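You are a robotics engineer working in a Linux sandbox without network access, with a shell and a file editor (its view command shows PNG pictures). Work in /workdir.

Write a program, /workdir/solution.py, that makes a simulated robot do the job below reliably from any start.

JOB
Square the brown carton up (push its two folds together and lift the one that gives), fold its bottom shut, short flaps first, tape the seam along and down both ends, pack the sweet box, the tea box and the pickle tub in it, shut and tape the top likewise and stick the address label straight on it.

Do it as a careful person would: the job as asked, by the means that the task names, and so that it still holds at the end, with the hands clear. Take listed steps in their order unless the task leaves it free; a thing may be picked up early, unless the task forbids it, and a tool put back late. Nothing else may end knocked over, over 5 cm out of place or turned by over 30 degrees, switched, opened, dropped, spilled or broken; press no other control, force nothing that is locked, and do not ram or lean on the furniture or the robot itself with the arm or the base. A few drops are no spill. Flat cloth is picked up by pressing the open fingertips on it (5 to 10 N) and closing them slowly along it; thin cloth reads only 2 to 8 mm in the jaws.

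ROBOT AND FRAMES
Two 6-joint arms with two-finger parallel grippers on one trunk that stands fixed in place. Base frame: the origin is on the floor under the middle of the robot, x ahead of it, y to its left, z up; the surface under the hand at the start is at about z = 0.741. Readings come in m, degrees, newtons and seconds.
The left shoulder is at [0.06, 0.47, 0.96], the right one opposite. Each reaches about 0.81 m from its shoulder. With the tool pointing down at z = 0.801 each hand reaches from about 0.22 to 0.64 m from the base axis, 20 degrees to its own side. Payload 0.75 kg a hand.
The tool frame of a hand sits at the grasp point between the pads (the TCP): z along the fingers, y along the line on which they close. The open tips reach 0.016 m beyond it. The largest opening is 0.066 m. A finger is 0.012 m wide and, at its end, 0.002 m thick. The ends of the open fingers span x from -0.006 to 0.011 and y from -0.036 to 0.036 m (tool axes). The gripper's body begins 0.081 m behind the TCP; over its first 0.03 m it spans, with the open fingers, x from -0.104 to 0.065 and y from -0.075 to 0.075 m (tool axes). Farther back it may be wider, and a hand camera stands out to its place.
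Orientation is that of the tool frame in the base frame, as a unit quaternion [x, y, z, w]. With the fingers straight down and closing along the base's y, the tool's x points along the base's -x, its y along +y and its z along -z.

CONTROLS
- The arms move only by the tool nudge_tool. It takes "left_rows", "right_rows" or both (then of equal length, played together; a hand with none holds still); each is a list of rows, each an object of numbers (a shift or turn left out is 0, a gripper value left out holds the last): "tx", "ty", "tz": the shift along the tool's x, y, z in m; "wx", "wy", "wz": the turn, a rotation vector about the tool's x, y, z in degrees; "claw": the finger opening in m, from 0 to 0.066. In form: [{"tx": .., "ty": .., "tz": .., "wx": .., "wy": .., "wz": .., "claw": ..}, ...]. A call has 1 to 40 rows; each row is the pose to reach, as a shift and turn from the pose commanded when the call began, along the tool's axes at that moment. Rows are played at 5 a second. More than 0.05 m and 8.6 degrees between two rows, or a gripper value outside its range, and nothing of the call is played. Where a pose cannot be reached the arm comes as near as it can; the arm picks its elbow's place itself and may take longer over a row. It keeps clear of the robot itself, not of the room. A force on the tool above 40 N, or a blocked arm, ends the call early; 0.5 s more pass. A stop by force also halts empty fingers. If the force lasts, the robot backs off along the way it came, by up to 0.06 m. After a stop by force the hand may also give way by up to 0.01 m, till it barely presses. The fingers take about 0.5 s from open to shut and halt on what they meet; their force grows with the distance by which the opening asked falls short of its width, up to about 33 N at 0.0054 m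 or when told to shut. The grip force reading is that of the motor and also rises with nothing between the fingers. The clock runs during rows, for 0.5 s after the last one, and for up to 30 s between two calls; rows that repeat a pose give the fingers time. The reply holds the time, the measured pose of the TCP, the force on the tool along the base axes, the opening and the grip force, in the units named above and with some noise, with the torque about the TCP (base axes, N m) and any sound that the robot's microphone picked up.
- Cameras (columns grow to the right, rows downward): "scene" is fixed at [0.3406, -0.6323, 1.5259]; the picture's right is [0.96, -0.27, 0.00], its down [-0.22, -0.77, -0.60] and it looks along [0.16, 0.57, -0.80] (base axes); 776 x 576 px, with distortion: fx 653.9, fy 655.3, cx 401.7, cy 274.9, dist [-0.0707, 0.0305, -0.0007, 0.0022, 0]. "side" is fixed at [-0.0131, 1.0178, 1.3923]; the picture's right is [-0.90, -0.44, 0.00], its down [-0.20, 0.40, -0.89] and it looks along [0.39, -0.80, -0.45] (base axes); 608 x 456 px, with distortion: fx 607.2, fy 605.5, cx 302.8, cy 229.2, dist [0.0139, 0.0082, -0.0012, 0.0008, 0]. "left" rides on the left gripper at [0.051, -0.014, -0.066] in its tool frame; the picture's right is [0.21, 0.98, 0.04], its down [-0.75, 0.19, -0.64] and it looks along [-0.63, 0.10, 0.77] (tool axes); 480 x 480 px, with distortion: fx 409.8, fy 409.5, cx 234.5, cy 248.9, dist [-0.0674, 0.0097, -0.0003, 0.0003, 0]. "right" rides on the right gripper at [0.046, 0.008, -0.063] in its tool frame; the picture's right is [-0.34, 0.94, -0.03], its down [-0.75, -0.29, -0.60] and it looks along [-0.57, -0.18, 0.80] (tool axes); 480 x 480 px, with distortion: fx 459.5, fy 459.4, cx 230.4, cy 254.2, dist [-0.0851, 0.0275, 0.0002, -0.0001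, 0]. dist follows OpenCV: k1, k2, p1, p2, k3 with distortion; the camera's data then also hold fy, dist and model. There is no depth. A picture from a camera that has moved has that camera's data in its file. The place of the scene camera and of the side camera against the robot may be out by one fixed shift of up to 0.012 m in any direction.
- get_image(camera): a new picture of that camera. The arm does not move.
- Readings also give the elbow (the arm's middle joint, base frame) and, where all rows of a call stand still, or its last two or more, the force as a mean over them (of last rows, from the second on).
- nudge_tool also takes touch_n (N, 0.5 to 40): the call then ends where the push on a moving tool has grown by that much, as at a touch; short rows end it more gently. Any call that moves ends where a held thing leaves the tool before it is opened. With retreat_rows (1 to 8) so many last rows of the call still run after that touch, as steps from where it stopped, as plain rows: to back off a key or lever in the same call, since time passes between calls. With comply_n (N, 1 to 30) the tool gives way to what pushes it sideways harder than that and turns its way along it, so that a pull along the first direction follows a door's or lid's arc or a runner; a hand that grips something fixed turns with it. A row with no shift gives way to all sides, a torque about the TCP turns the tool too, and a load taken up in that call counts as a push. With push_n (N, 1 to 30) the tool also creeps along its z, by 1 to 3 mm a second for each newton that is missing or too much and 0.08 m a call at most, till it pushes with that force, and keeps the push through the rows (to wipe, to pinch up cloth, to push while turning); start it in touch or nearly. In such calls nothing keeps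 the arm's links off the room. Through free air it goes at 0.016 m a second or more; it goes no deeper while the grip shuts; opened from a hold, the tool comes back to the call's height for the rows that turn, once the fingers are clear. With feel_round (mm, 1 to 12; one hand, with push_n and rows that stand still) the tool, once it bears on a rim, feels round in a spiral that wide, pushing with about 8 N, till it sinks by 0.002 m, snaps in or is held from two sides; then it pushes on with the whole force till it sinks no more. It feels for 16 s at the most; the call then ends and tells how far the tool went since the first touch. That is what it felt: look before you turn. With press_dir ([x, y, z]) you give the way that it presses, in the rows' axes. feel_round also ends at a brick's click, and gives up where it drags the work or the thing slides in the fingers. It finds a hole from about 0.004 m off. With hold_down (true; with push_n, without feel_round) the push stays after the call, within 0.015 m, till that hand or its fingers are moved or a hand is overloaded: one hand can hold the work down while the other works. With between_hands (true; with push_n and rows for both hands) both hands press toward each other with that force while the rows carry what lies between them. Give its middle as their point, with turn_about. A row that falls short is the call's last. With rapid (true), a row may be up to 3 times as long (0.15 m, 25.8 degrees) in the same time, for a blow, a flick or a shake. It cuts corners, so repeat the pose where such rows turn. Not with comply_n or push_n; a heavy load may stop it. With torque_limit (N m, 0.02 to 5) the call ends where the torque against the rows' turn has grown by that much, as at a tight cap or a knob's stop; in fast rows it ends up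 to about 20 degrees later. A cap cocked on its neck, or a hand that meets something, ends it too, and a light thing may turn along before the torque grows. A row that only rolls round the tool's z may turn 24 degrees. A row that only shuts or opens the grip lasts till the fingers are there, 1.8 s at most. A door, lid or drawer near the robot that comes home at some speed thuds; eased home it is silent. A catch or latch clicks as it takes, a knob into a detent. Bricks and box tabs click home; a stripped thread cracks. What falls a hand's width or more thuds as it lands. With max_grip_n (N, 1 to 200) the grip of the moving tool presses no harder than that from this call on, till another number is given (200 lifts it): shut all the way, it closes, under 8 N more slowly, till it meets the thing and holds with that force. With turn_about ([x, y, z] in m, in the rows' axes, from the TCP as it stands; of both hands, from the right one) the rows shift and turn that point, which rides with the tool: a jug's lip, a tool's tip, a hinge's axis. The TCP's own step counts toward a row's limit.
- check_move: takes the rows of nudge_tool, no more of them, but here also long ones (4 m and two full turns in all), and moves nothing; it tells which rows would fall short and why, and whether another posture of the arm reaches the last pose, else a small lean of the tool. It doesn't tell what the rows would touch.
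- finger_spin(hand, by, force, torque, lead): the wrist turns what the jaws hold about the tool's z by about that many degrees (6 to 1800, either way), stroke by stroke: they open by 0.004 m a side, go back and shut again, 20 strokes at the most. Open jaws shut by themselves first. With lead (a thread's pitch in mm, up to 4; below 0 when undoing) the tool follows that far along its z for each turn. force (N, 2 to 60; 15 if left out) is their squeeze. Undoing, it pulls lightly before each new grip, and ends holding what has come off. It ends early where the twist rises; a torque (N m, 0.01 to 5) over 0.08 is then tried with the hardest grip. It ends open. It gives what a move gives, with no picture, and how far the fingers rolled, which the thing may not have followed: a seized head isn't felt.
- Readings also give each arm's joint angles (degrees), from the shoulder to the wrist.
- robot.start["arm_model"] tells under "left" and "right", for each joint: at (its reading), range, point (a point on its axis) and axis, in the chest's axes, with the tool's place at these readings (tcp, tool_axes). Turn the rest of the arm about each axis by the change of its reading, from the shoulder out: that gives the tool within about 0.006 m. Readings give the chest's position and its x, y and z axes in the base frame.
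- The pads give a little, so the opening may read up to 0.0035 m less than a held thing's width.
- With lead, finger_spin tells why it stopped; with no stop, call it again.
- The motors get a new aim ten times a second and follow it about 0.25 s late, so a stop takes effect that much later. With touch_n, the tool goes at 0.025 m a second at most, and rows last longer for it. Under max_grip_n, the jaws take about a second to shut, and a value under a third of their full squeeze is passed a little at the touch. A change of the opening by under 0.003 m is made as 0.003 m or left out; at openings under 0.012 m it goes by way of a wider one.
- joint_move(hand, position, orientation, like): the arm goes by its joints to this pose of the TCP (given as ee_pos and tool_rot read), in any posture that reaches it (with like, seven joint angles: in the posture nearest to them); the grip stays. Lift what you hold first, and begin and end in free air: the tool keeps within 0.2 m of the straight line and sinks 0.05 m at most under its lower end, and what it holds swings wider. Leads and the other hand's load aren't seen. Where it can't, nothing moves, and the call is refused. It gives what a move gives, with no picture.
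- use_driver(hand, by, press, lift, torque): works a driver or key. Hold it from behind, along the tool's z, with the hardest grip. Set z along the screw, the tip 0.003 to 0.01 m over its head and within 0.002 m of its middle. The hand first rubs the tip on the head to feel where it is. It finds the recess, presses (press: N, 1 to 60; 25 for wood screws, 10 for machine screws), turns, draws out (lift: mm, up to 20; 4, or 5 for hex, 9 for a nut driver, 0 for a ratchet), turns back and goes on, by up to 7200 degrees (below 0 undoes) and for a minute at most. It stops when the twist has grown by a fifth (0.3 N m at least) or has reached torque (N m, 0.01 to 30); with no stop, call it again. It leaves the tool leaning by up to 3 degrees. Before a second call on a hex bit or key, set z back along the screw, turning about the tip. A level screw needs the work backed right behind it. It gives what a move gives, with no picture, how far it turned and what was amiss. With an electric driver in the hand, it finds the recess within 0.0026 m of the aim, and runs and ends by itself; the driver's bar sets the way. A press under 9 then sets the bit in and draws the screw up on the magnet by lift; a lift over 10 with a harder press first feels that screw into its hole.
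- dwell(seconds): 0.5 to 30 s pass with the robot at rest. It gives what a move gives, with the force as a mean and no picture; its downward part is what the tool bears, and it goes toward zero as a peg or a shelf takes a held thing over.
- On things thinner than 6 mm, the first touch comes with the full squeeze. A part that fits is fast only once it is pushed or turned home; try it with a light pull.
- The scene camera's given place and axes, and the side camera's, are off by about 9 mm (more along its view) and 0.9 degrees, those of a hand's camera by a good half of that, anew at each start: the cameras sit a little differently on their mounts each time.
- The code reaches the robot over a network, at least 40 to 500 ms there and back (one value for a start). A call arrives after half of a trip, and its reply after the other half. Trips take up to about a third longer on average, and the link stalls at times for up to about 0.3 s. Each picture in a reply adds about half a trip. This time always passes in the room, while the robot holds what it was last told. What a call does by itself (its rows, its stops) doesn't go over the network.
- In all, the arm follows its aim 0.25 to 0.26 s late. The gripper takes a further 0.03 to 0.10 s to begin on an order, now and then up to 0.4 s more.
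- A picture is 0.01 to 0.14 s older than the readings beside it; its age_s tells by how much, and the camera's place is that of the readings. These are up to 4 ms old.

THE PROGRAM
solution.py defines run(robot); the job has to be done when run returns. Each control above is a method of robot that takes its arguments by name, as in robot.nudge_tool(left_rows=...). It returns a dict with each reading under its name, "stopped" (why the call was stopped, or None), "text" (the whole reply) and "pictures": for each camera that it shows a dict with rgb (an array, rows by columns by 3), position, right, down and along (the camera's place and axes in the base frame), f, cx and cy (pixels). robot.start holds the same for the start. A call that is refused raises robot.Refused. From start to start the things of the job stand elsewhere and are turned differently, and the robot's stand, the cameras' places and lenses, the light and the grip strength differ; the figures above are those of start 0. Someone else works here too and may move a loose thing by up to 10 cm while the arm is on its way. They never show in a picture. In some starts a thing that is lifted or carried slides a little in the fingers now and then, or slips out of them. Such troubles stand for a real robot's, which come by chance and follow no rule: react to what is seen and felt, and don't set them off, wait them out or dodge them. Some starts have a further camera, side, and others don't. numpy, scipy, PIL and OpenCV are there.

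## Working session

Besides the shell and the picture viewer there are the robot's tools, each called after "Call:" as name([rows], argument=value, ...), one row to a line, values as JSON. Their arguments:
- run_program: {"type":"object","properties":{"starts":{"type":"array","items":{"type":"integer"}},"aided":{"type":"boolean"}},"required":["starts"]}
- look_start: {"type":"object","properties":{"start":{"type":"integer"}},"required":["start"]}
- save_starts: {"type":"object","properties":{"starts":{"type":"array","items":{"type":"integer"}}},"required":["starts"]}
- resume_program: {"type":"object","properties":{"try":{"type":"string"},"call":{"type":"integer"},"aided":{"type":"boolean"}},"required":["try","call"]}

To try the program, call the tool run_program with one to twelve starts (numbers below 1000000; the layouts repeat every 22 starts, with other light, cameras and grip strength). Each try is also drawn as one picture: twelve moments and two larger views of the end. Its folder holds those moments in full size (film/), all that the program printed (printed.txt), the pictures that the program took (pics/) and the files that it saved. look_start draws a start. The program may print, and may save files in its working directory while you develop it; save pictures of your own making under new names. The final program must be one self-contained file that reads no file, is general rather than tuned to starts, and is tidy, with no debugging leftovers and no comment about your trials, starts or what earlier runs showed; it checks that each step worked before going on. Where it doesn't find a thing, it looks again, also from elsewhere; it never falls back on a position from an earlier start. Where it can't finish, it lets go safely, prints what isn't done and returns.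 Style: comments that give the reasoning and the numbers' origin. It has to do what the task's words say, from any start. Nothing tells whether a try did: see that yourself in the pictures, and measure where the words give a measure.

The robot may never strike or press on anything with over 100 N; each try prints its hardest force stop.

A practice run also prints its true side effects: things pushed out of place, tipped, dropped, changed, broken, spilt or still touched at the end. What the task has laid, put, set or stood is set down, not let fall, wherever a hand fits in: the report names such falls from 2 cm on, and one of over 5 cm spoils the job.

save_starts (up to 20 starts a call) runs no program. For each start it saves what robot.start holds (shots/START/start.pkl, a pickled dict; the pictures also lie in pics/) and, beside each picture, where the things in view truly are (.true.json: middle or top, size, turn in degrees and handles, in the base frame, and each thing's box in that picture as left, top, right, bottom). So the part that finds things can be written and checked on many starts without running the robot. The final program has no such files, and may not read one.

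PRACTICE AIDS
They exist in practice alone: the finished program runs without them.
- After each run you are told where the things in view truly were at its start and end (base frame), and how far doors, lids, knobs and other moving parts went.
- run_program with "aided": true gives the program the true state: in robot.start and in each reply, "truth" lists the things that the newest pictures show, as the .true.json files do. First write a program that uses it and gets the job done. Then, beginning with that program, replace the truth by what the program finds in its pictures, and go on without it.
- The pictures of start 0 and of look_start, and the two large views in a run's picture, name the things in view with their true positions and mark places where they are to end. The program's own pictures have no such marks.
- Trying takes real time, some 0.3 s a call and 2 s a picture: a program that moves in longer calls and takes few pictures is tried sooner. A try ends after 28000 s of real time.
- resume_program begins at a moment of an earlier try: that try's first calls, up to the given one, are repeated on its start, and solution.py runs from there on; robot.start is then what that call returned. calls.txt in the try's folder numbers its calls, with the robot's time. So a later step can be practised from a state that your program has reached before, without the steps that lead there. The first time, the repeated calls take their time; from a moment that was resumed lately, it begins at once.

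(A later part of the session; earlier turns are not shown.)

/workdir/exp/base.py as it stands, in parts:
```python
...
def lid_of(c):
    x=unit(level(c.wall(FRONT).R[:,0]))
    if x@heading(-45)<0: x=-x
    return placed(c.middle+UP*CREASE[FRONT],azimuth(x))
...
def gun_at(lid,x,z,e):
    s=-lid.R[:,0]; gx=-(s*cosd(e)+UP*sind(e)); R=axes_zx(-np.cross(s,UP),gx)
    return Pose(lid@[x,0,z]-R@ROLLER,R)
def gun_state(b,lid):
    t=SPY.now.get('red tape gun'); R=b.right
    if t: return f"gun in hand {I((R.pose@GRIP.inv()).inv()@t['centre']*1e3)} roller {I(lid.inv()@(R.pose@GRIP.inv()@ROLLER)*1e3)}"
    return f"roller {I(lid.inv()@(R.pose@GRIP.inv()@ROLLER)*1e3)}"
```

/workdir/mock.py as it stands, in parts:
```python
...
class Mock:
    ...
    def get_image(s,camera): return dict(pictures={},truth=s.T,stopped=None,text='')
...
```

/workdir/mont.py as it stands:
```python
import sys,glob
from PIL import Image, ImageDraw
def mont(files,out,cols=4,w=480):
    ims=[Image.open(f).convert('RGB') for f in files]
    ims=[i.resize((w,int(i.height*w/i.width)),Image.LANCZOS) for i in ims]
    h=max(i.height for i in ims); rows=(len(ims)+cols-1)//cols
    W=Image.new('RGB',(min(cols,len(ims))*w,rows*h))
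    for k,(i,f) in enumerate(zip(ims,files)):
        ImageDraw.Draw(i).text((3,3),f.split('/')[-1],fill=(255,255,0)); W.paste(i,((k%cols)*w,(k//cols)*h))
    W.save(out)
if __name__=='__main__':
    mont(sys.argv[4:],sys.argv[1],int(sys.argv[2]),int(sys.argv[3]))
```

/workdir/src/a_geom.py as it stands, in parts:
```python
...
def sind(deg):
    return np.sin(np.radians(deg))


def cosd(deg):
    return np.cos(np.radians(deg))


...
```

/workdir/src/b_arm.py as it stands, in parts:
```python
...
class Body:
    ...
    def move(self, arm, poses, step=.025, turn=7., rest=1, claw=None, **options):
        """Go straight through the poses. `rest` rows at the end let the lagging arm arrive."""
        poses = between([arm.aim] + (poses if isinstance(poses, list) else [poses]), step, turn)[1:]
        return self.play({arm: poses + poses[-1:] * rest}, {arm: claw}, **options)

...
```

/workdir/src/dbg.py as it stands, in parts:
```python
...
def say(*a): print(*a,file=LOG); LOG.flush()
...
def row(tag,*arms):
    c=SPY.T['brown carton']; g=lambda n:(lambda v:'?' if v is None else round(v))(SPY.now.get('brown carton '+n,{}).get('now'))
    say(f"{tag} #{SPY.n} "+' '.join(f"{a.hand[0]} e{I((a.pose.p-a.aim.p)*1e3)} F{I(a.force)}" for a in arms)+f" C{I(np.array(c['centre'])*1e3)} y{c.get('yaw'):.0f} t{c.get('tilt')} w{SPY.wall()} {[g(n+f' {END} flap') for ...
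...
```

```bash
cd /workdir && cat src/b_arm.py
```

```text
# ======================================================================== moving

SAG = np.radians([0, .16, .13, 1., .15, 0])       # how far the soft joints yield, per N m
GIVE = np.radians([.67, .3, .23, .8, .26, 1.])    # the same under a push, which the motors do not offset
ROW_KEYS = ('tx', 'ty', 'tz', 'wx', 'wy', 'wz')


class Arm:
    """One arm's state. Poses are true ones: the readings, corrected by `errors`."""

    def __init__(self, hand):
        self.hand = hand
        # Joint offsets (6, rad), shift and tilt of the arm's foot (3 + 3), and of its camera (3 + 3).
        self.errors = np.zeros(18)
        self.drag = np.zeros(6)         # -1..1: which way each joint's friction last held it back
        self.trim = np.zeros(3)         # added to the aim where the hand came to rest beside it
        self.holding = False
        self.load = []                  # boxes of what it carries, in tool axes

    def foot(self):
        base = shoulder(self.hand)
        return Pose(base + self.errors[6:9], from_vec(self.errors[9:12])) @ Pose(-base)

    def pose_at(self, q):
        return self.foot() @ chain(self.hand, q + self.errors[:6])[0]

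    def solve(self, pose, flip):
        q = inverse(self.hand, self.foot().inv() @ pose, flip)
        return None if q is None else q - self.errors[:6]

    def read(self, reply):
        self.q = np.radians(np.delete(reply[self.hand + '_joint angles'], 2))
        self.reading = Pose(reply[self.hand + '_ee_pos'], chain(self.hand, self.q)[0].R)
        self.force = np.array(reply.get(self.hand + '_mean force', reply[self.hand + '_ft_force']))
        self.width = reply[self.hand + '_width']

    @property
    def pose(self):
        # The position is read more finely than the joint angles are.
        return self.pose_at(self.q).shifted(self.reading.p - chain(self.hand, self.q)[0].p)

    def order_for(self, q, ease=1.):
        """The pose to order so that the joints, which sag and stick, come to rest at q."""
        self.drag = ease * np.clip(self.drag + np.degrees(q - self.aim_q) / .4, -1, 1)
        self.aim_q = q
        torque = gravity_torques(self.hand, q)
        friction = np.radians([.2, .12 + .064 * abs(torque[1]), .36, .16, .14, .24])
        return chain(self.hand, q - SAG * torque + self.drag * friction)[0]

    @property
    def flipped(self):
        return self.aim_q[4] + self.errors[4] < 0

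    def pressing(self, pose, force, at=TIP):
        """The aim under which the soft arm stays at `pose` while its point `at` exerts `force`."""
        q = self.solve(pose, self.flipped)
        if q is None:
            raise Failed(f'the {self.hand} arm does not reach')
        tool, joints, axes = chain(self.hand, q)
        return self.pose_at(q + GIVE * (np.cross(tool @ at - joints, force) * axes).sum(1))

    def take_stock(self):
        """After a stop the robot orders the pose that it measures, and sags from there."""
        self.aim, self.aim_q, self.drag, self.trim = self.pose, self.q, np.zeros(6), np.zeros(3)
        self.order = self.order_for(self.q)

    def follow(self, poses, flip):
        """Joint angles along the poses in one posture, or None where it does not reach them smoothly."""
        path = []
        for pose in poses:
            q = self.solve(pose, flip)
            # A straight wrist or elbow is avoided: there a small step needs a large turn of the joints.
            if q is None or (q < JOINT_LOW + .05).any() or (q > JOINT_HIGH - .05).any() or abs(q[4]) < .12 or q[2] < .5:
                return None
            if path and np.abs(q - path[-1]).max() > .9:
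                return None
            path.append(q)

    def clearance(self, q, opening, solids, finger_solids=None, load=None):
        """The least gap between the arm and the solids. The fingers may be given solids of their own."""
        tool, joints, _ = chain(self.hand, q + self.errors[:6])
        tool = self.foot() @ tool
        links = link_points(joints)
        gaps = solids.distance(np.concatenate([links, tool @ BODY_POINTS]))
        gaps[:len(links)] -= LINK_RADIUS
        near = finger_points(round(opening, 3))
        if load is not None:
            near = np.concatenate([near, load])
        return float(min(gaps.min(), (finger_solids or solids).distance(tool @ near).min()))

    def load_points(self):
        return np.concatenate([b.skin(.025) for b in self.load]) if self.load else None

    def boxes(self, q=None, opening=None):
        q = self.q if q is None else q
        own = arm_boxes(self.hand, q + self.errors[:6], self.width if opening is None else opening)
        return [b.moved(self.foot()) for b in own] + [b.moved(self.pose_at(q)) for b in self.load]


class Body:
    """Both arms: straight moves by rows, and moves by the joints round what is in the way."""

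    def __init__(self, robot):
        self.robot = robot
        self.left, self.right = self.arms = Arm('left'), Arm('right')
        self.things = {}                # name: boxes of all that the arms have to keep clear of
        self.chance = np.random.default_rng(0)
        self.note(robot.start)
        for arm in self.arms:
            arm.take_stock()

    def note(self, reply):
        self.reply = reply
        for arm in self.arms:
            arm.read(reply)
            if reply.get('stopped'):
                arm.take_stock()
        return not reply.get('stopped')

    def other(self, arm):
        return self.right if arm is self.left else self.left

    def solids(self, arm=None, without=(), extra=()):
        """What stands in the room; for an arm, the other arm as well."""
        boxes = TRUNK + [b for name, bs in self.things.items() if name not in without for b in bs] + list(extra)
        return Solids(boxes + (self.other(arm).boxes() if arm else []))

    def play(self, rows, claws, ease=1., **options):
        """Play one pose a row for each arm in `rows`. False if the robot stopped early."""
        first, count = 0, len(next(iter(rows.values())))
        while first < count:
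            angles = {arm: [arm.solve(pose.shifted(arm.trim), arm.flipped)
                            for pose in poses[first:first + 40]] for arm, poses in rows.items()}
            if any(q is None or (q < JOINT_LOW).any() or (q > JOINT_HIGH).any() for path in angles.values() for q in path):
                raise Failed('an arm does not reach')
            call = {}
            for arm, path in angles.items():
                start = arm.order.inv()
                steps = [start @ arm.order_for(q, ease) for q in path]
                arm.order, arm.aim = arm.order @ steps[-1], rows[arm][first + len(path) - 1]
                call[arm.hand + '_rows'] = [
                    dict(zip(ROW_KEYS, [*s.p.tolist(), *np.degrees(to_vec(s.R)).tolist()])) for s in steps]
                if claws.get(arm) is not None:
                    for row, claw in zip(call[arm.hand + '_rows'], np.broadcast_to(claws[arm], count)[first:]):
                        row['claw'] = float(claw)
            if self.note(self.robot.nudge_tool(**call, **options)):
                first += 40
                continue
            # Card that slides off both fingers is reported as lost even if the hand only pushed it.
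            stop = re.search(r'in row (\d+) \((\w+) hand\): the held thing left', self.reply['stopped'])
            if not stop or getattr(self, stop[2]).holding:
                return False
            first += int(stop[1])
            self.move_both({arm: [poses[first - 1]] for arm, poses in rows.items()}, rest=0)
        return True

    def move(self, arm, poses, step=.025, turn=7., rest=1, claw=None, **options):
        """Go straight through the poses. `rest` rows at the end let the lagging arm arrive."""
        poses = between([arm.aim] + (poses if isinstance(poses, list) else [poses]), step, turn)[1:]
        return self.play({arm: poses + poses[-1:] * rest}, {arm: claw}, **options)

    def move_both(self, ways, step=.025, turn=7., rest=1, **options):
        """As move, for both arms in step; `ways` gives each as many poses."""
        rows = {arm: [arm.aim] for arm in ways}
        for goals in zip(*ways.values()):
            pairs = [(rows[arm][-1], goal) for arm, goal in zip(ways, goals)]
            n = max(len(between(pair, step, turn)) - 1 for pair in pairs)
            for arm, (a, b) in zip(ways, pairs):
                rows[arm] += [a.toward(b, k / n) for k in range(1, n + 1)]
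        return self.play({arm: r[1:] + r[-1:] * rest for arm, r in rows.items()}, {}, **options)

    def grip(self, arm, opening, **options):
        self.move(arm, arm.aim, rest=3, claw=opening, **options)
        return arm.width

    def settle(self, *arms):
        """Take out most of what the hands, in free air, still lie off their aims."""
        for arm in arms:
            arm.trim = np.clip(arm.trim + .75 * (arm.aim.p - arm.pose.p), -.012, .012)
        self.move_both({arm: [arm.aim] for arm in arms})

    def wait(self, seconds):
        self.note(self.robot.dwell(seconds=seconds))

    def route(self, arm, goal, margin):
        """Joint angles to pass on the way to `goal`: none, or the shortest free one of many random detours."""
        solids, load, start = self.solids(arm), arm.load_points(), arm.q
        lever = np.array([.6, .6, .45, .2, .25, .14]) + (.1 if arm.load else 0)    # metres swept per radian

        def gap(q):
            return arm.clearance(q, arm.width, solids, load=load)

        ends = [(q, gap(q) - .002) for q in (start, goal)]

        def free(a, b):
            n = int(norm((b - a) * lever) / .02) + 2
            for k in sorted(range(1, n + 1), key=lambda k: -(k & -k)):      # coarse steps first
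                q = a + (b - a) * k / n
                # The ends may lie nearer to things than the margin; it grows with the way from them.
                if gap(q) < min(margin, *(g + .12 * norm((q - end) * lever) for end, g in ends)):
                    return False
            return True

        def detour(q):
            return np.clip(q + self.chance.normal([0, -.3, -.1, 0, 0, 0], [.3, .25, .3, .4, .4, .4]) * self.chance.uniform(.2, 1.5),
                           JOINT_LOW + .1, JOINT_HIGH - .1)

        if free(start, goal):
            return []
        for count in (40, 200, 600):
            ways = [[detour(start + (goal - start) * self.chance.random())] for _ in range(count)]
            ways += [[detour(start), detour(goal)] for _ in range(count)]
            ways = [w for w in ways if all(q[2] > .5 and abs(q[4]) > .1 and chain(arm.hand, q)[1][3, 0] > .1 for q in w)]
            for way in sorted(ways, key=lambda w: np.linalg.norm(np.diff([start, *w, goal], axis=0) * lever, axis=1).sum()):
                if all(free(a, b) for a, b in zip([start, *way], [*way, goal])):
                    return way
        raise Failed(f'no free way for the {arm.hand} arm')

    def go(self, arm, goal, margin=.03):
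        """Move by the joints, through free air, to the joint angles `goal`."""
        arm.trim = np.zeros(3)
        for q in self.route(arm, goal, margin) + [goal]:
            self.swing(arm, q)

    def swing(self, arm, q, depth=0):
        start = arm.aim_q = arm.q
        order = arm.order_for(q)
        try:
            reply = self.robot.joint_move(hand=arm.hand, position=order.p.tolist(), like=np.insert(np.degrees(q), 2, 0).tolist(),
                                          orientation=Rotation.from_matrix(order.R).as_quat().tolist())
        except self.robot.Refused as refusal:
            # joint_move refuses ways that bulge or sink much; their halves do so less.
            if depth == 3:
                raise Failed(f'the {arm.hand} arm cannot go on: {refusal}')
            self.swing(arm, (start + q) / 2, depth + 1)
            self.swing(arm, q, depth + 1)
            return
        arm.aim, arm.order = arm.pose_at(q), order
        if not self.note(reply):
            raise Failed(f'the {arm.hand} arm was stopped on its way')

    def park(self, arm):
        """Fold the arm up over its own side of the trunk, out of the other's way."""
        self.go(arm, np.radians([5, -35, 105, 0, 85, 0]))

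    def choose(self, arm, options, opening, solids, finger_solids=None, load=None, enough=.02, least=.003):
        """The best of several (cost, poses, ...) that the arm can follow; it is given back with its joint angles.

        Costs count in metres of clearance, and more clearance than `enough` earns nothing.
        """
        best, best_score = None, -np.inf
        for option in sorted(options, key=lambda o: o[0]):
            if enough - option[0] <= best_score:
                break
            poses = between(option[1], .04, 12.)
            for flip in (False, True):
                path = arm.follow(poses, flip)
                if path is None:
                    continue
                cost = option[0] + .0005 * np.abs(path[0] - arm.q).max() + .02 * max(0., .45 - np.abs(path[:, 4]).min())
                gap = enough
                for q in path[::-1]:
                    gap = min(gap, arm.clearance(q, opening, solids, finger_solids, load))
                    if gap < least or gap - cost <= best_score:
                        break
                else:
                    best, best_score = (path, *option[1:]), gap - cost
        if best is None:
            raise Failed(f'the {arm.hand} arm finds no room for its move')
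        return best
```

```bash
cd /workdir && cat src/dbg.py exp/base.py mk.sh last.sh mock.py; cat exp/e22.py
```

```text
# ---- development only
import pickle, os, time, copy
LOG=open('log.txt','w')
def say(*a): print(*a,file=LOG); LOG.flush()
def I(v): return str(np.round(v).astype(int).tolist()).replace(' ','')
CAL0={'left':[-0.09,0.02,0.19,0.56,0.13,-2.86,-8.57,0.21,6.25,-0.09,0.04,0.03,2.84,0.75,2.34,-0.08,0.21,0.06],
'right':[0.28,-0.13,0.06,-2.52,-0.42,4.32,5.52,-3.94,-2.94,0.1,-0.03,0.05,-1.08,3.73,2.43,0.1,0.57,0.19]}
def cal0(h):
    z=np.array(CAL0[h]); return np.r_[np.radians(z[:6]),z[12:15]/1e3-[0,0,.001],np.radians(z[15:18]),z[6:9]/1e3,np.radians(z[9:12])]
class Spy:
    def __init__(s,robot,n=0,truth=None):
        s.r=robot; s.start=robot.start; s.Refused=robot.Refused; s.n=n; s.log=[]; s.T=dict(truth or {}); s.now={}; s.body=None; s.eat(robot.start,'start',{})
    def eat(s,r,kind,kw):
        s.now={t['name']:t for t in r.get('truth') or []}; s.T.update(s.now)
        if kind=='get_image':
            os.makedirs('p',exist_ok=True)
            for c,p in r['pictures'].items(): cv2.imwrite(f'p/{s.n:03d}_{c}.png',p['rgb'][...,::-1])
        elif kind!='start':
            extra=[l for l in r['text'].split('\n') if not l.startswith(('time:','left_','right_','chest')) and not any(k in l for k in('allow a turn','stops so far'))]
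            if extra: say('TEXT',s.n,extra)
        s.log.append(dict(n=s.n,kind=kind,kw=kw,reply=r,errors=[a.errors.copy() for a in s.body.arms] if s.body else None))
    def __getattr__(s,name):
        if name.startswith('__'): raise AttributeError(name)
        def call(**kw):
            try: r=getattr(s.r,name)(**kw)
            except s.Refused as e:
                say('REFUSED',name,str(e)[:200]); raise
            s.n+=1; s.eat(r,name,kw); return r
        return call
    def carton(s,tag=''):
        c=s.T['brown carton']; g=lambda n:(lambda v:'?' if v is None else round(v))(s.now.get('brown carton '+n,{}).get('now'))
        say(f"{tag} #{s.n} C{I(np.array(c['centre'])*1e3)} yaw {c.get('yaw')} tilt {c.get('tilt')} wall {s.wall()} botLRFB {[g(n+' bottom flap') for n in('left','right','front','back')]} top {[g(n+' top flap') for n in('left','right','front','back')]}".replace("'","").replace(', ',','))
    def wall(s):
        for n,f in(('left',1),('right',1),('back',-1)):
            if f'brown carton {n} wall' in s.now: return round(90+f*(s.now[f'brown carton {n} wall']['now']-90),1)
def show(tag,*arms):
    for a in arms: say(f"{tag} #{SPY.n} {a.hand[0]} e={I((a.pose.p-a.aim.p)*1e3)} er={I(np.degrees(to_vec(a.pose.R@a.aim.R.T)))} F={I(a.force)} w={a.width}")
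def checkpoint(job,name):
    b=getattr(job,'body',job); r=b.robot; b.robot=None
    pickle.dump((SPY.n,SPY.T,job),open(f'ck_{name}.pkl','wb')); b.robot=r; say(f'== CK {name} #{SPY.n} t={b.reply["time"]}')
def begin(robot,make):
    global SPY
    import sys,types
    m=sys.modules.get(Pose.__module__) or sys.modules.setdefault(Pose.__module__,types.ModuleType(Pose.__module__))
    for k,v in list(globals().items()):
        if isinstance(v,type) and v.__module__==Pose.__module__: setattr(m,k,v)
    if robot.start.get('time')==0:
        SPY=Spy(robot); job=make(SPY)
    else:
        n,T,job=unp('/workdir/resume.pkl'); SPY=Spy(robot,n,T); getattr(job,'body',job).robot=SPY
    SPY.body=getattr(job,'body',job)
    return job
def tbox(t,grow=0):
    h=np.array(t['size'])/2+grow; return [Box(placed(t['centre'],t['yaw']),*zip(-h,h))]
def world0(b):
    for a in b.arms: a.errors=cal0(a.hand); a.take_stock()
    b.things={n:tbox(SPY.T[n]) for n in('sweet box','tea box','pickle tub')}
    b.things['table']=[Box(Pose(),(.15,1.2),(-1,1),(.6,.741))]
    b.things['feeder']=[Box(placed((.62,.147,.741),-93),(-.06,.06),(-.075,.07),(0,.076))]
    b.things['leaflet']=[Box(placed((.83,-.214,.741),-93),(-.21,.21),(-.1,.1),(0,.265))]
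    b.things['gun']=[x.moved(placed((.468,-.494,.770),21)) for x in GUN_BOXES]
GUN_BOXES=[Box(Pose(),(-.153,-.02),(-.027,-.007),(-.017,.017)),*[Box(placed((.036,.01,0),y),(-.053,.053),(-.021,.021),(-.029,.026)) for y in(0,45,90,135)],Box(Pose(),(.09,.153),(-.062,.02),(-.029,.029))]
def run(robot):
    global JOB
    t0=time.time(); JOB=job=begin(robot,MAKE)
    try: main(job)
    except Exception:
        import traceback; say(traceback.format_exc()[-900:])
    finally:
        pickle.dump(SPY.log,open('log.pkl','wb')); say('real',round(time.time()-t0))
MAKE=Body
def true_carton(b,look=True):
    if look: b.robot.get_image(camera='scene')
    T={n[13:]:t for n,t in SPY.now.items() if n.startswith('brown carton')}; N=('front','right','back','left')
    c=Carton(Pose(),SPY.wall()); A=[];B=[]
    for k,n in enumerate(N):
        t=T.get(n+' wall' if k else '')
        if t: A.append(c.wall(k).p); B.append(t['centre'])
        for e,en in((-1,'bottom'),(1,'top')):
            t=T.get(f'{n} {en} flap'); c.flaps[k,e]=SPY.T.get(f'brown carton {n} {en} flap',{'now':0})['now']
            if t: A.append(c.flap_box(k,e).pose.p); B.append(t['centre'])
    A,B=np.array(A),np.array(B); R=Rotation.align_vectors(B-B.mean(0),A-A.mean(0))[0].as_matrix()
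    c.pose=Pose(B.mean(0)-R@A.mean(0),R); err=abs(c.pose@A-B).max()
    if err>.002: say('model err',err)
    b.things['carton']=c.boxes(); b.c=c
    return c
class Unp(pickle.Unpickler):
    def find_class(s,m,n): return globals()[n] if m in('<run_path>','__main__','builtins') and n in globals() else super().find_class(m,n)
def unp(f): return Unp(open(f,'rb')).load()
_choose=Body.choose
def choose_why(self,arm,options,opening,solids,finger_solids=None,load=None,**k):
    try: return _choose(self,arm,options,opening,solids,finger_solids,load,**k)
    except Failed:
        if not QUIET: why(arm,options,opening,solids,finger_solids,load)
        raise
QUIET=False
def why(arm,options,opening,solids,finger_solids=None,load=None):
    out=[]
    for j,o in enumerate(options):
        poses=between(o[1],.04,12.)
        for f in(0,1):
            path=arm.follow(poses,f)
            if path is None:
                n=next(n for n in range(len(poses)) if arm.follow(poses[max(n-1,0):n+1],f) is None); q=arm.solve(poses[n],f)
                out.append((-1+n/len(poses)*.5,f'opt{j} f{f} reach {n}/{len(poses)} p={I(poses[n].p*1e3)} q={None if q is None else I(np.degrees(q))}'))
            else:
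                g=[arm.clearance(q,opening,solids,finger_solids,load) for q in path]; n=int(np.argmin(g)); d=solids.distance(poses[n]@BODY_POINTS)
                out.append((min(g),f'opt{j} f{f} gap {min(g):.3f} at {n}/{len(poses)} p={I(poses[n].p*1e3)} body {d.min():.3f} {I(BODY_POINTS[d.argmin()]*1e3)} at {I(poses[n]@BODY_POINTS[d.argmin()]*1e3)}'))
    for _,t in sorted(out)[::-1][:4]: say('WHY',arm.hand,t)
Body.choose=choose_why
def row(tag,*arms):
    c=SPY.T['brown carton']; g=lambda n:(lambda v:'?' if v is None else round(v))(SPY.now.get('brown carton '+n,{}).get('now'))
    say(f"{tag} #{SPY.n} "+' '.join(f"{a.hand[0]} e{I((a.pose.p-a.aim.p)*1e3)} F{I(a.force)}" for a in arms)+f" C{I(np.array(c['centre'])*1e3)} y{c.get('yaw'):.0f} t{c.get('tilt')} w{SPY.wall()} {[g(n+f' {END} flap') for n in('left','right','front','back')]}".replace("'","").replace(', ',','))
END='bottom'
_note=Body.note
JOB=None
def note_ck(self,reply):
    ok=_note(self,reply)
    if JOB is not None and 'mock' not in os.getcwd():
        os.makedirs('ck',exist_ok=True); r=self.robot; self.robot=None; pickle.dump((SPY.n,SPY.T,JOB),open(f'ck/{SPY.n}.pkl','wb')); self.robot=r
    return ok
Body.note=note_ck
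def standing(mid,yaw,corner,Z,end=BOTTOM,h=.1255):
    a=heading(yaw); c=Carton(Pose(R=np.column_stack([a,end*UP,np.cross(a,end*UP)])),corner)
    c.pose=c.pose.shifted(np.r_[mid[:2],Z+h]-c.middle); return c
def lid_of(c):
    x=unit(level(c.wall(FRONT).R[:,0]))
    if x@heading(-45)<0: x=-x
    return placed(c.middle+UP*CREASE[FRONT],azimuth(x))
def on_flap(lid,side,f,rho,along=0.):
    """side: level unit vector (lid axes) from the middle to the flap's wall"""
    short=abs(side[0])>.5
    h=side*((LENGTH if short else WIDTH)+BOARD)/2-UP*BOARD*short+(EY if short else EX)*along
    return lid@(h+rho*(cosd(f)*UP-sind(f)*side)+BOARD/2*(cosd(f)*side+sind(f)*UP)), -lid.R@(cosd(f)*side+sind(f)*UP)

FS=np.arange(0,91,10.)
def flap_force(lid,side,f,rho,creased=False):
    torque=(.3+.1*f/90)*(1 if abs(side[0])>.5 else 1.42)*(np.clip((f-38)/52,0,1) if creased else min(1,f/10))
    return torque/rho*on_flap(lid,side,f,0)[1]

ROLLER=np.array([.140,-.049,0]); GRIP=Pose([-.036,-.017,0],pointing(EX,46,0))
def gun_at(lid,x,z,e):
    s=-lid.R[:,0]; gx=-(s*cosd(e)+UP*sind(e)); R=axes_zx(-np.cross(s,UP),gx)
    return Pose(lid@[x,0,z]-R@ROLLER,R)
def gun_state(b,lid):
    t=SPY.now.get('red tape gun'); R=b.right
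    if t: return f"gun in hand {I((R.pose@GRIP.inv()).inv()@t['centre']*1e3)} roller {I(lid.inv()@(R.pose@GRIP.inv()@ROLLER)*1e3)}"
    return f"roller {I(lid.inv()@(R.pose@GRIP.inv()@ROLLER)*1e3)}"
cat src/[a-z]_*.py src/dbg.py exp/$1.py > solution.py
if [ -n "$2" ]; then if [ -f runs/$2*/ck/$3.pkl ]; then cp runs/$2*/ck/$3.pkl resume.pkl; else cp runs/$2*/ck_$3.pkl resume.pkl && grep "CK $3 " runs/$2*/log.txt; fi; fi
python3 -m py_compile solution.py
D=$(ls -d runs/* | tail -1); echo $D; cat $D/log.txt | cut -c1-${2:-220}
[ -n "$1" ] && python3 mont.py v/a.png $1 ${3:-500} $(ls $D/p/*.png | tail -${4:-6})
"""kinematic dry run of solution.py: python3 mock.py [start]  (uses resume.pkl if arg is r)"""
import sys,os,pickle,json,glob,numpy as np
src=open('/workdir/solution.py').read(); os.makedirs('/tmp/mock',exist_ok=True); os.chdir('/tmp/mock'); exec(compile(src,'solution.py','exec'))
arg=sys.argv[1] if len(sys.argv)>1 else '0'
class Mock:
    class Refused(Exception): pass
    def __init__(s):
        if arg=='r':
            n,T,job=unp('/workdir/resume.pkl'); s.start=dict(getattr(job,'body',job).reply); s.T=list(T.values())
        else:
            s.start=pickle.load(open(f'/workdir/shots/{arg}/start.pkl','rb')); T={}
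            for f in glob.glob(f'/workdir/shots/{arg}/pics/*.true.json'):
                for t in json.load(open(f))['things']: T[t['name']]=t
            s.T=s.start['truth']=list(T.values())
        s.q={h:np.radians(np.delete(s.start[h+'_joint angles'],2)) for h in SIDE}; s.w={h:s.start[h+'_width'] for h in SIDE}; s.t=1
    def reply(s):
        r=dict(time=round(s.t,1),stopped=None,text='time:',truth=s.T,pictures={})
        for h in SIDE:
            q=s.q[h]+SAG*gravity_torques(h,s.q[h])
            r.update({h+'_joint angles':np.insert(np.degrees(q),2,0),h+'_ee_pos':chain(h,q)[0].p,h+'_ft_force':[0,0,0],h+'_wrist_torque':[0,0,0],h+'_grip_force':0,h+'_width':s.w[h]})
        return r
    def nudge_tool(s,**k):
        for h in SIDE:
            o=last=chain(h,s.q[h])[0]
            for r in k.get(h+'_rows',[]):
                v=np.array([r[x] for x in ROW_KEYS]); p=o@Pose(v[:3],from_vec(np.radians(v[3:]))); s.w[h]=r.get('claw',s.w[h])
                assert norm(p.p-last.p)<.05 and p.angle_to(last)<8.6,('row too long',norm(p.p-last.p),p.angle_to(last)); last=p
                q=inverse(h,p,s.q[h][4]<0); s.q[h]=s.q[h] if q is None else q
        s.t+=.8+.2*len(k.get('left_rows') or k['right_rows']); return s.reply()
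    def joint_move(s,hand,position,orientation,like):
        s.q[hand]=inverse(hand,Pose(position,Rotation.from_quat(orientation).as_matrix()),like[5]<0); s.t+=2.5; return s.reply()
    def dwell(s,seconds): s.t+=seconds; return s.reply()
    def get_image(s,camera): return dict(pictures={},truth=s.T,stopped=None,text='')
run(Mock()); print(''.join([l for l in open('log.txt') if ' e=[' not in l and 'botLRFB' not in l][-14:]))
def standing(mid,yaw,corner,Z,end=BOTTOM,h=.1255):
    a=heading(yaw); c=Carton(Pose(R=np.column_stack([a,end*UP,np.cross(a,end*UP)])),corner)
    c.pose=c.pose.shifted(np.r_[mid[:2],Z+h]-c.middle); return c
def lid_of(c):
    x=unit(level(c.wall(FRONT).R[:,0]))
    if x@heading(-45)<0: x=-x
    return placed(c.middle+UP*CREASE[FRONT],azimuth(x))
def on_flap(lid,side,f,rho,along=0.):
    """side: level unit vector (lid axes) from the middle to the flap's wall"""
    short=abs(side[0])>.5
    h=side*((LENGTH if short else WIDTH)+BOARD)/2-UP*BOARD*short+(EY if short else EX)*along
    return lid@(h+rho*(cosd(f)*UP-sind(f)*side)+BOARD/2*(cosd(f)*side+sind(f)*UP)), -lid.R@(cosd(f)*side+sind(f)*UP)

FS=np.arange(0,91,10.)
def flap_force(lid,side,f,rho,creased=False):
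    torque=(.3+.1*f/90)*(1 if abs(side[0])>.5 else 1.42)*(np.clip((f-38)/52,0,1) if creased else min(1,f/10))
    return torque/rho*on_flap(lid,side,f,0)[1]

ROLLER=np.array([.140,-.049,0]); GRIP=Pose([-.036,-.017,0],pointing(EX,46,0))
def gun_at(lid,x,z,e):
    s=-lid.R[:,0]; gx=-(s*cosd(e)+UP*sind(e)); R=axes_zx(-np.cross(s,UP),gx)
    return Pose(lid@[x,0,z]-R@ROLLER,R)
def gun_state(b,lid):
    t=SPY.now.get('red tape gun'); R=b.right
    if t: return f"gun in hand {I((R.pose@GRIP.inv()).inv()@t['centre']*1e3)} roller {I(lid.inv()@(R.pose@GRIP.inv()@ROLLER)*1e3)}"
    return f"roller {I(lid.inv()@(R.pose@GRIP.inv()@ROLLER)*1e3)}"

def main(b):
    L,R=b.arms; c=true_carton(b); lid=lid_of(c); x,y=lid.R[:,0],lid.R[:,1]
    g=placed((.468,-.494,.770),21)@GRIP
    q,w=b.choose(R,[(0,[g.back(.07),g])],.04,b.solids(R),least=-.003); b.grip(R,.04); b.go(R,q[0]); b.move(R,g); b.settle(R); b.grip(R,0); row(f'grip {R.width}',R); say(SPY.now.get('red tape gun'))
    R.holding=True; del b.things['gun']; b.move(R,g.back(.08),rest=3); row('lift '+gun_state(b,lid),R); R.load=[k.moved(GRIP.inv()) for k in GUN_BOXES]
    way=[gun_at(lid,.109+.012+.025,-.04,110),gun_at(lid,.121,0,110),gun_at(lid,.109,.014,80),gun_at(lid,-.109,.014,50),gun_at(lid,-.121,-.07,20),gun_at(lid,-.121,-.07,70)]
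    q,w=b.choose(R,[(0,[p@GRIP for p in way])],R.width,b.solids(),least=-.1); say(I(np.degrees(q[0])),I(np.degrees(q[-1])))
    b.go(R,q[0],margin=.02); b.wait(.5); row('at wall '+gun_state(b,lid),R); say(SPY.now.get('red tape gun')); b.settle(R); b.settle(R); row(gun_state(b,lid),R)
    b.robot.get_image(camera='scene'); b.robot.get_image(camera='side')
    for xx in(.121,.116,.110):
        b.move(R,gun_at(lid,xx,-.04,110)@GRIP,step=.006); row(gun_state(b,lid),R)
    b.move(R,gun_at(lid,.112,-.01,110)@GRIP,step=.006); row(gun_state(b,lid),R)
    b.robot.get_image(camera='scene'); say([n for n in SPY.now if 'carton' not in n])
```

```bash
cd /workdir && cat exp/e20.py exp/e18.py; cat src/cal0.py
```

```text
def standing(mid,yaw,corner,Z,end=BOTTOM,h=.1255):
    a=heading(yaw); c=Carton(Pose(R=np.column_stack([a,end*UP,np.cross(a,end*UP)])),corner)
    c.pose=c.pose.shifted(np.r_[mid[:2],Z+h]-c.middle); return c
def lid_of(c):
    x=unit(level(c.wall(FRONT).R[:,0]))
    if x@heading(-45)<0: x=-x
    return placed(c.middle+UP*CREASE[FRONT],azimuth(x))
def on_flap(lid,side,f,rho,along=0.):
    """side: level unit vector (lid axes) from the middle to the flap's wall"""
    short=abs(side[0])>.5
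    h=side*((LENGTH if short else WIDTH)+BOARD)/2-UP*BOARD*short+(EY if short else EX)*along
    return lid@(h+rho*(cosd(f)*UP-sind(f)*side)+BOARD/2*(cosd(f)*side+sind(f)*UP)), -lid.R@(cosd(f)*side+sind(f)*UP)

FS=np.arange(0,91,10.)
def flap_force(lid,side,f,rho,creased=False):
    torque=(.3+.1*f/90)*(1 if abs(side[0])>.5 else 1.42)*(np.clip((f-38)/52,0,1) if creased else min(1,f/10))
    return torque/rho*on_flap(lid,side,f,0)[1]
def shorts(b):
    L,R=b.arms; c=true_carton(b); lid=lid_of(c); x,y=lid.R[:,0],lid.R[:,1]
    longs=[c.flap_box(k,BOTTOM) for k in(FRONT,BACK)]
    Rr=pointing(y,76,0); tipr=TIP+EY*OPEN/2*np.sign(Rr[:,1]@x)
    pr=[with_tip(on_flap(lid,EX,f,np.interp(f,[0,80,90],[.062,.068,.07]),-.016)[0],Rr,tipr) for f in FS]
    pl=[with_tip(on_flap(lid,-EX,f,.052,-.008)[0],pointing(x,35,180),np.array([.008,0,.0155])) for f in FS]
    qr,wr=b.choose(R,[(0,[pr[0].shifted(x*.02+UP*.05),pr[0].shifted(x*.02)]+pr)],OPEN,b.solids(without=['carton'],extra=longs),least=-.01)
    ql,wl=b.choose(L,[(0,[pl[0].shifted(-x*.03)]+pl)],.03,b.solids(without=['carton'],extra=longs),least=-.01)
    b.grip(R,OPEN); b.grip(L,.03); b.go(R,qr[0]); b.go(L,ql[0]); b.move_both({L:[wl[2]],R:[wr[1]]}); b.settle(L,R); row('set',L,R)
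    ps=[L.pressing(p,flap_force(lid,-EX,f,.052,True)) for p,f in zip(pl,FS)]
    for i,j in((2,6),(6,8),(8,9),(9,10)):
        b.move(L,ps[i:j],step=.008); row(FS[j-1],L)
    ps=[R.pressing(p,flap_force(lid,EX,f,.065),tipr) for p,f in zip(pr,FS)]
    hold=[L.pressing(pl[-1],-UP*14-level(flap_force(lid,EX,f,.065))) for f in FS]
    for i,j in((0,1),(1,2),(2,3),(3,5),(5,7),(7,9)):
        b.move_both({L:hold[i:j],R:ps[i:j]},step=.008); row(FS[j-1],L,R)
    mid=with_tip(lid@[0,-.016,-.002],Rr)
    b.move(R,[R.pressing(mid.shifted(UP*.003),-UP*5),R.pressing(mid,-UP*20)],step=.005); row('R flat',R)
    b.robot.get_image(camera='right'); b.robot.get_image(camera='scene')
    b.move(L,[wl[-1].shifted(UP*.015),wl[-1].shifted(UP*.03-x*.09)]); row('L off',R)


def corner(roll): return np.array([.010 if roll else -.001,0,.0155])
def longs(b):
    L,R=b.arms; c=true_carton(b); lid=lid_of(c); x,y=lid.R[:,0],lid.R[:,1]
    opts=[]
    for roll in(180,0):
      for dip in(58,):
        pl=[with_tip(on_flap(lid,EY,f,np.interp(f,[40,90],[.06,.052]),-.075)[0],pointing(rot(UP,-20*cosd(f))@x,dip-12*cosd(f),roll),corner(roll)) for f in FS]
        opts.append((.01*(roll==0),[pl[0].shifted(y*.025)]+pl,roll))
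    b.grip(L,0); q,w,roll=b.choose(L,opts,0,b.solids(L,without=['carton'])); say(roll,I(np.degrees(q[0])),I(np.degrees(q[-1]))); b.go(L,q[0]); pl=w[1:]; tip=corner(roll)
    ps=[L.pressing(p,flap_force(lid,EY,f,.06)) for p,f in zip(pl,FS)]
    hold=[R.pressing(R.pose,-UP*14-.7*level(flap_force(lid,EY,f,.062))) for f in FS]
    b.move_both({R:hold,L:ps},step=.008); row('far',L,R)
    b.move(L,L.pressing(pl[-1],-UP*14)); row('L hold',L)
    b.move(R,R.pose.back(.13)); b.grip(R,0)
    c=true_carton(b); lid2=lid_of(c); opts=[]
    for xx in(-.04,-.02,0):
      for dip in(62,55,48):
        for roll in(0,180):
            pr=[with_tip(on_flap(lid2,-EY,f,.06,xx)[0],pointing(y,dip-10*cosd(f),roll)) for f in FS]
            opts.append((xx*.2-dip*.0001,[pr[0].shifted(-y*.025)]+pr,(xx,dip,roll)))
    q,w,o=b.choose(R,opts,0,b.solids(R,without=['carton'])); say(o); b.go(R,q[0]); pr=w[1:]
    ps=[R.pressing(p,flap_force(lid2,-EY,f,.06)) for p,f in zip(pr,FS)]
    hold=[L.pressing(pl[-1],-UP*14-.8*level(flap_force(lid,-EY,f,.062))) for f in FS]
    for i,j in((0,2),(2,4),(4,10)):
        b.move_both({L:hold[i:j],R:ps[i:j]},step=.008); row(FS[j-1],L,R)
    b.move(R,R.pressing(pr[-1],-UP*14)); row('R hold',L,R)
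    at=pl[-1]@tip; R0=pl[-1].R; s=np.sign(R0[:,1]@y); W=.048
    ws=np.r_[0,0,np.linspace(.012,W,6),W,W,W,W]; ts=[5,10,10,10,10,10,10,10,10,5,0,0]
    rows=[L.pressing(with_tip(at,rot(x,-t)@R0,tip+EY*s*w/2),-UP*(14 if k<9 else 22),tip+EY*s*w/2*(k<9)) for k,(w,t) in enumerate(zip(ws,ts))]
    b.play({L:rows},{L:ws}); row('spread',L,R)
    b.move(R,R.pose.back(.08)); row('R off',L)
def main(b):
    L,R=b.arms
    if 'mock' in os.getcwd():
        goal=standing([.42,-.08],-27,90,.741); globals()['true_carton']=lambda b:(b.things.update(carton=goal.boxes()),goal)[1]
    longs(b); true_carton(b); checkpoint(b,'longs')
def standing(mid,yaw,corner,Z,end=BOTTOM,h=.1255):
    a=heading(yaw); c=Carton(Pose(R=np.column_stack([a,end*UP,np.cross(a,end*UP)])),corner)
    c.pose=c.pose.shifted(np.r_[mid[:2],Z+h]-c.middle); return c
def lid_of(c):
    x=unit(level(c.wall(FRONT).R[:,0]))
    if x@heading(-45)<0: x=-x
    return placed(c.middle+UP*CREASE[FRONT],azimuth(x))
def on_flap(lid,side,f,rho,along=0.):
    """side: level unit vector (lid axes) from the middle to the flap's wall"""
    short=abs(side[0])>.5
    h=side*((LENGTH if short else WIDTH)+BOARD)/2-UP*BOARD*short+(EY if short else EX)*along
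    return lid@(h+rho*(cosd(f)*UP-sind(f)*side)+BOARD/2*(cosd(f)*side+sind(f)*UP)), -lid.R@(cosd(f)*side+sind(f)*UP)

FS=np.arange(0,91,10.)
def flap_force(lid,side,f,rho,creased=False):
    torque=(.3+.1*f/90)*(1 if abs(side[0])>.5 else 1.42)*(np.clip((f-38)/52,0,1) if creased else min(1,f/10))
    return torque/rho*on_flap(lid,side,f,0)[1]
def shorts(b):
    L,R=b.arms; c=true_carton(b); lid=lid_of(c); x,y=lid.R[:,0],lid.R[:,1]
    longs=[c.flap_box(k,BOTTOM) for k in(FRONT,BACK)]
    Rr=pointing(y,76,0); tipr=TIP+EY*OPEN/2*np.sign(Rr[:,1]@x)
    pr=[with_tip(on_flap(lid,EX,f,np.interp(f,[0,80,90],[.062,.068,.07]),-.016)[0],Rr,tipr) for f in FS]
    pl=[with_tip(on_flap(lid,-EX,f,.052,-.008)[0],pointing(x,35,180),np.array([.008,0,.0155])) for f in FS]
    qr,wr=b.choose(R,[(0,[pr[0].shifted(x*.02+UP*.05),pr[0].shifted(x*.02)]+pr)],OPEN,b.solids(without=['carton'],extra=longs),least=-.01)
    ql,wl=b.choose(L,[(0,[pl[0].shifted(-x*.03)]+pl)],.03,b.solids(without=['carton'],extra=longs),least=-.01)
    b.grip(R,OPEN); b.grip(L,.03); b.go(R,qr[0]); b.go(L,ql[0]); b.move_both({L:[wl[2]],R:[wr[1]]}); b.settle(L,R); row('set',L,R)
    ps=[L.pressing(p,flap_force(lid,-EX,f,.052,True)) for p,f in zip(pl,FS)]
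    for i,j in((2,6),(6,8),(8,9),(9,10)):
        b.move(L,ps[i:j],step=.008); row(FS[j-1],L)
    ps=[R.pressing(p,flap_force(lid,EX,f,.065),tipr) for p,f in zip(pr,FS)]
    hold=[L.pressing(pl[-1],-UP*14-level(flap_force(lid,EX,f,.065))) for f in FS]
    for i,j in((0,1),(1,2),(2,3),(3,5),(5,7),(7,9)):
        b.move_both({L:hold[i:j],R:ps[i:j]},step=.008); row(FS[j-1],L,R)
    mid=with_tip(lid@[0,-.016,-.002],Rr)
    b.move(R,[R.pressing(mid.shifted(UP*.003),-UP*5),R.pressing(mid,-UP*20)],step=.005); row('R flat',R)
    b.robot.get_image(camera='right'); b.robot.get_image(camera='scene')
    b.move(L,[wl[-1].shifted(UP*.015),wl[-1].shifted(UP*.03-x*.09)]); row('L off',R)
def longs(b):
    L,R=b.arms; c=true_carton(b); lid=lid_of(c); x,y=lid.R[:,0],lid.R[:,1]
    if min(c.flaps[LEFT,BOTTOM],c.flaps[RIGHT,BOTTOM])<75 and 'mock' not in os.getcwd(): raise Failed('short')
    pl=[with_tip(on_flap(lid,EY,f,.062,-.08)[0],pointing(rot(UP,-25*cosd(f))@x,40,180)) for f in FS]
    b.move(L,[pl[0].shifted(y*.02-x*.06),pl[0].shifted(y*.02)],claw=0); b.settle(L)
    ps=[L.pressing(p,flap_force(lid,EY,f,.062)) for p,f in zip(pl,FS)]
    hold=[R.pressing(R.pose,-UP*20-level(flap_force(lid,EY,f,.062))) for f in FS]
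    for i,j in((0,2),(2,4),(4,7),(7,10)):
        b.move_both({R:hold[i:j],L:ps[i:j]},step=.008); row(FS[j-1],L,R)
    b.move(L,L.pressing(pl[-1],-UP*16)); row('L hold',L); b.robot.get_image(camera='scene')
    b.move(R,R.pose.back(.11)); row('R off',L)
    c=true_carton(b); lid2=lid_of(c)
    pr=[with_tip(on_flap(lid2,-EY,f,.062,-.02)[0],pointing(y,62,0)) for f in FS]
    b.move(R,[pr[0].shifted(-y*.025+UP*.05),pr[0].shifted(-y*.02)],claw=0); b.settle(R)
    ps=[R.pressing(p,flap_force(lid2,-EY,f,.062)) for p,f in zip(pr,FS)]
    hold=[L.pressing(L.pose,-UP*16-level(flap_force(lid,-EY,f,.062))) for f in FS]
    for i,j in((0,2),(2,4),(4,7),(7,10)):
        b.move_both({L:hold[i:j],R:ps[i:j]},step=.008); row(FS[j-1],L,R)
    b.move(R,R.pressing(pr[-1],-UP*14)); row('R hold',L,R); b.robot.get_image(camera='scene')
def main(b):
    if 'mock' in os.getcwd():
        goal=standing([.42,-.08],-27,90,.741); globals()['true_carton']=lambda b:(b.things.update(carton=goal.boxes()),goal)[1]
    shorts(b); checkpoint(b,'shorts'); longs(b); checkpoint(b,'longs')
CAL={'left':[-0.09,0.02,0.19,0.56,0.13,-2.86,-8.57,0.21,6.25,-0.09,0.04,0.03,2.84,0.75,2.34,-0.08,0.21,0.06],
'right':[0.28,-0.13,0.06,-2.52,-0.42,4.32,5.52,-3.94,-2.94,0.1,-0.03,0.05,-1.08,3.73,2.43,0.1,0.57,0.19]}
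Z0=.741
def tilt(d,deg,cam=-1):
    """tool along d, deg below level; cam=-1: camera underneath"""
    a=np.radians(deg); d=unit(d); return frame_zx(d*np.cos(a)-UP*np.sin(a),cam*(d*np.sin(a)+UP*np.cos(a)))
def tip(p,R,w=None,off=(0,0,.016)):
    return (np.array(p)-R@off,R) if w is None else (np.array(p)-R@off,R,w)
def cframe(b):
    c=b.truth['brown carton']; A=Rz(np.radians(c['yaw'])); o=np.r_[c['centre'][:2],Z0]
    return (lambda x,y,z:o+A@[x,y,z]),A[:,0],A[:,1]
def wall(b):
    T={t['name']:t for t in b.log[-1]['truth']}
    for n in('left','right'):
        if f'brown carton {n} wall' in T: return T[f'brown carton {n} wall']['now']
    return 180-T['brown carton back wall']['now']
```

```bash
cd /workdir && cat runs/033_start0/log.txt | cut -c1-200; cat exp/base.py > exp/e23.py; cat >> exp/e23.py <<'E'

def main(b):
    L,R=b.arms; c=b.c; lid=lid_of(c); x,y=lid.R[:,0],lid.R[:,1]
    # round the corner
    way=[gun_at(lid,.109+.006*cosd(a),.002+.006*sind(a),110-a/3)@GRIP for a in(0,30,60,90)]
    b.move(R,way,step=.005); row(gun_state(b,lid),R)
    for xx,e in((.09,75),(.05,68),(.01,60)):
        b.move(R,gun_at(lid,xx,.008,e)@GRIP,step=.008); row(gun_state(b,lid),L,R)
    b.robot.get_image(camera='scene'); b.robot.get_image(camera='side'); b.robot.get_image(camera='right'); b.robot.get_image(camera='left'); say([n for n in SPY.now if 'carton' not in n])
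E
sh mk.sh e23 033 141
```

```text
grip 0.0217 #129 r e[2,-1,2] F[0,0,2] C[386,-158,868] y-30 t90 w91.1 [90,90,90,90]
{'name': 'red tape gun', 'centre': [0.469, -0.495, 0.77], 'size': [0.307, 0.125, 0.058], 'yaw': 22.0, 'tilt': 0, 'foot_top_z': [0.741, 0.799], 'handles': [[0.389, -0.547, 0.77]]}
lift gun in hand [-1,0,-1] roller [324,-295,-97] #130 r e[-6,2,-4] F[4,-1,-8] C[386,-158,868] y-30 t90 w91.1 [90,90,90,90]
[11,44,41,48,77,-48] [71,5,105,-41,33,27]
at wall gun in hand [-4,-3,-5] roller [144,-5,-48] #133 r e[-2,0,-8] F[-13,-2,-7] C[386,-158,868] y-30 t90 w91.1 [90,90,90,90]
{'name': 'red tape gun', 'centre': [0.63, -0.205, 0.989], 'size': [0.307, 0.125, 0.058], 'yaw': 155.0, 'tilt': 89, 'foot_top_z': [0.823, 1.155], 'handles': [[0.644, -0.21, 1.083]]}
gun in hand [-4,-2,-4] roller [143,-3,-38] #135 r e[0,1,1] F[-9,-2,-6] C[386,-158,868] y-30 t90 w91.1 [90,90,90,90]
gun in hand [-3,-2,-4] roller [123,-5,-46] #138 r e[2,-2,-7] F[15,3,-2] C[386,-158,868] y-30 t90 w91.1 [90,90,90,90]
gun in hand [-3,-2,-4] roller [122,-6,-45] #139 r e[5,-6,-6] F[15,2,-2] C[386,-158,868] y-30 t90 w91.1 [90,90,90,90]
gun in hand [-4,-2,-4] roller [122,-7,-45] #140 r e[7,-10,-5] F[16,2,-2] C[386,-158,868] y-30 t90 w91.1 [90,90,90,90]
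gun in hand [-3,-2,-4] roller [122,-8,-11] #141 r e[5,-9,0] F[-10,-4,-8] C[386,-158,868] y-30 t90 w91.0 [90,90,90,90]
['sweet box', 'tea box', 'pickle tub', 'address label', 'red tape gun']
real 39
```

Call:
resume_program(try="033_start0", call=141, aided=true)

```text
start 0: the program ran to its end; ended at 292 s after 8 calls; force stops 0; side effects: parcel back bottom is still touched; parcel front bottom is still touched; parcel gun is still touched; picture: runs/034_start0/film.png
truly, at the start (base frame, m): brown carton middle [0.477, -0.1, 0.743], turned -93.0 degrees; sweet box middle [0.367, 0.255, 0.76], turned -28.0 degrees; brown carton inside top [0.432, -0.098, 0.82], turned -93.0 degrees; tea box middle [0.37, 0.083, 0.762], turned 177.0 degrees; pickle tub middle [0.48, 0.294, 0.761], turned -135.0 degrees; address label middle [0.605, 0.148, 0.816], turned -93.0 degrees; brown carton left bottom flap middle [0.394, -0.066, 0.75], turned to 0.0 degrees (shut 90.0, open 0.0); brown carton front bottom flap middle [0.388, -0.096, 0.743], turned to 0.0 degrees (shut 90.0, open 0.0); brown carton back bottom flap middle [0.38, -0.245, 0.752], turned to 0.0 degrees (shut 90.0, open 0.0); brown carton left wall middle [0.478, -0.07, 0.75], turned to 2.0 degrees (shut 90.0, open 0.0); brown carton right bottom flap middle [0.383, -0.276, 0.746], turned to -0.0 degrees (shut 90.0, open 0.0); brown carton back wall middle [0.469, -0.25, 0.752], turned to 178.0 degrees (shut 90.0, open 0.0); brown carton right wall middle [0.467, -0.28, 0.746], turned to 2.0 degrees (shut 90.0, open 0.0); brown carton left top flap middle [0.563, -0.075, 0.75], turned to 0.0 degrees (shut 90.0, open 0.0); brown carton front top flap middle [0.566, -0.105, 0.743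], turned to 0.0 degrees (shut 90.0, open 0.0); brown carton back top flap middle [0.558, -0.255, 0.752], turned to 0.0 degrees (shut 90.0, open 0.0)
truly, at the end (base frame, m): brown carton middle [0.385, -0.159, 0.868], turned -30.0 degrees; sweet box middle [0.367, 0.255, 0.76], turned -28.0 degrees; brown carton inside top [0.423, -0.092, 0.912], turned -30.0 degrees; tea box middle [0.37, 0.086, 0.762], turned 179.0 degrees; pickle tub middle [0.48, 0.294, 0.761], turned -135.0 degrees; address label middle [0.605, 0.148, 0.816], turned -93.0 degrees; brown carton left bottom flap middle [0.362, -0.057, 0.914], turned to 90.0 degrees (shut 90.0, open 0.0); red tape gun middle [0.429, -0.103, 1.082], turned -33.0 degrees; brown carton left wall middle [0.329, -0.039, 0.868], turned to 91.0 degrees (shut 90.0, open 0.0); brown carton back bottom flap middle [0.44, -0.057, 0.918], turned to 90.3 degrees (shut 90.0, open 0.0); brown carton front bottom flap middle [0.404, -0.126, 0.918], turned to 90.3 degrees (shut 90.0, open 0.0); brown carton back wall middle [0.459, -0.024, 0.868], turned to 89.0 degrees (shut 90.0, open 0.0); brown carton right bottom flap middle [0.481, -0.126, 0.914], turned to 90.0 degrees (shut 90.0, open 0.0); brown carton left top flap middle [0.328, -0.038, 0.783], turned to -1.3 degrees (shut 90.0, open 0.0); brown carton front top flap middle [0.387, -0.156, 0.779], turned to 4.5 degrees (shut 90.0, open 0.0); brown carton back top flap middle [0.459, -0.023, 0.779], turned to -1.8 degrees (shut 90.0, open 0.0)
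truly, parts that move: brown carton left bottom flap turns from 90 (shut) to 0 (open) degrees: 0 at the start, 0 to 90 on the way, 90 at the end; brown carton front bottom flap turns from 90 (shut) to 0 (open) degrees: 0 at the start, 0 to 90.3 on the way, 90.3 at the end; brown carton back bottom flap turns from 90 (shut) to 0 (open) degrees: 0 at the start, 0 to 90.3 on the way, 90.3 at the end; brown carton left wall turns from 90 (shut) to 0 (open) degrees: 2 at the start, 2 to 91.1 on the way, 91 at the end; brown carton right bottom flap turns from 90 (shut) to 0 (open) degrees: -0 at the start, -0 to 90 on the way, 90 at the end; brown carton back wall turns from 90 (shut) to 0 (open) degrees: 178 at the start, 88.9 to 178 on the way, 89 at the end; brown carton right wall turns from 90 (shut) to 0 (open) degrees: 2 at the start, 2 to 91.1 on the way, 91.1 at the end; brown carton left top flap turns from 90 (shut) to 0 (open) degrees: 0 at the start, -1.3 to 0 on the way, -1.3 at the end
```

```bash
cd /workdir && sh last.sh 2 200 700 4
```

```text
runs/034_start0
gun in hand [-4,-2,-3] roller [115,-6,6] #142 r e[5,-6,-3] F[9,2,0] C[386,-158,868] y-30 t90 w91.0 [90,90,90,90]
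TEXT 143 ['heard: rip']
gun in hand [-4,-2,-3] roller [90,-1,12] #143 l e[1,-18,54] F[-3,3,25] r e[1,0,4] F[8,4,0] C[386,-158,868] y-30 t90 w91.0 [90,90,90,90]
TEXT 144 ['heard: rip']
gun in hand [-4,-2,-2] roller [53,-1,13] #144 l e[1,-18,54] F[-3,4,26] r e[3,-1,5] F[6,6,2] C[386,-158,868] y-30 t90 w91.0 [90,90,90,90]
TEXT 145 ['heard: rip']
gun in hand [-4,-1,-2] roller [44,-11,16] #145 l e[0,-18,54] F[-5,5,25] r e[25,-22,7] F[13,2,1] C[385,-159,868] y-30 t90 w91.0 [90,90,90,90]
['sweet box', 'tea box', 'pickle tub', 'address label', 'red tape gun']
real 27
```

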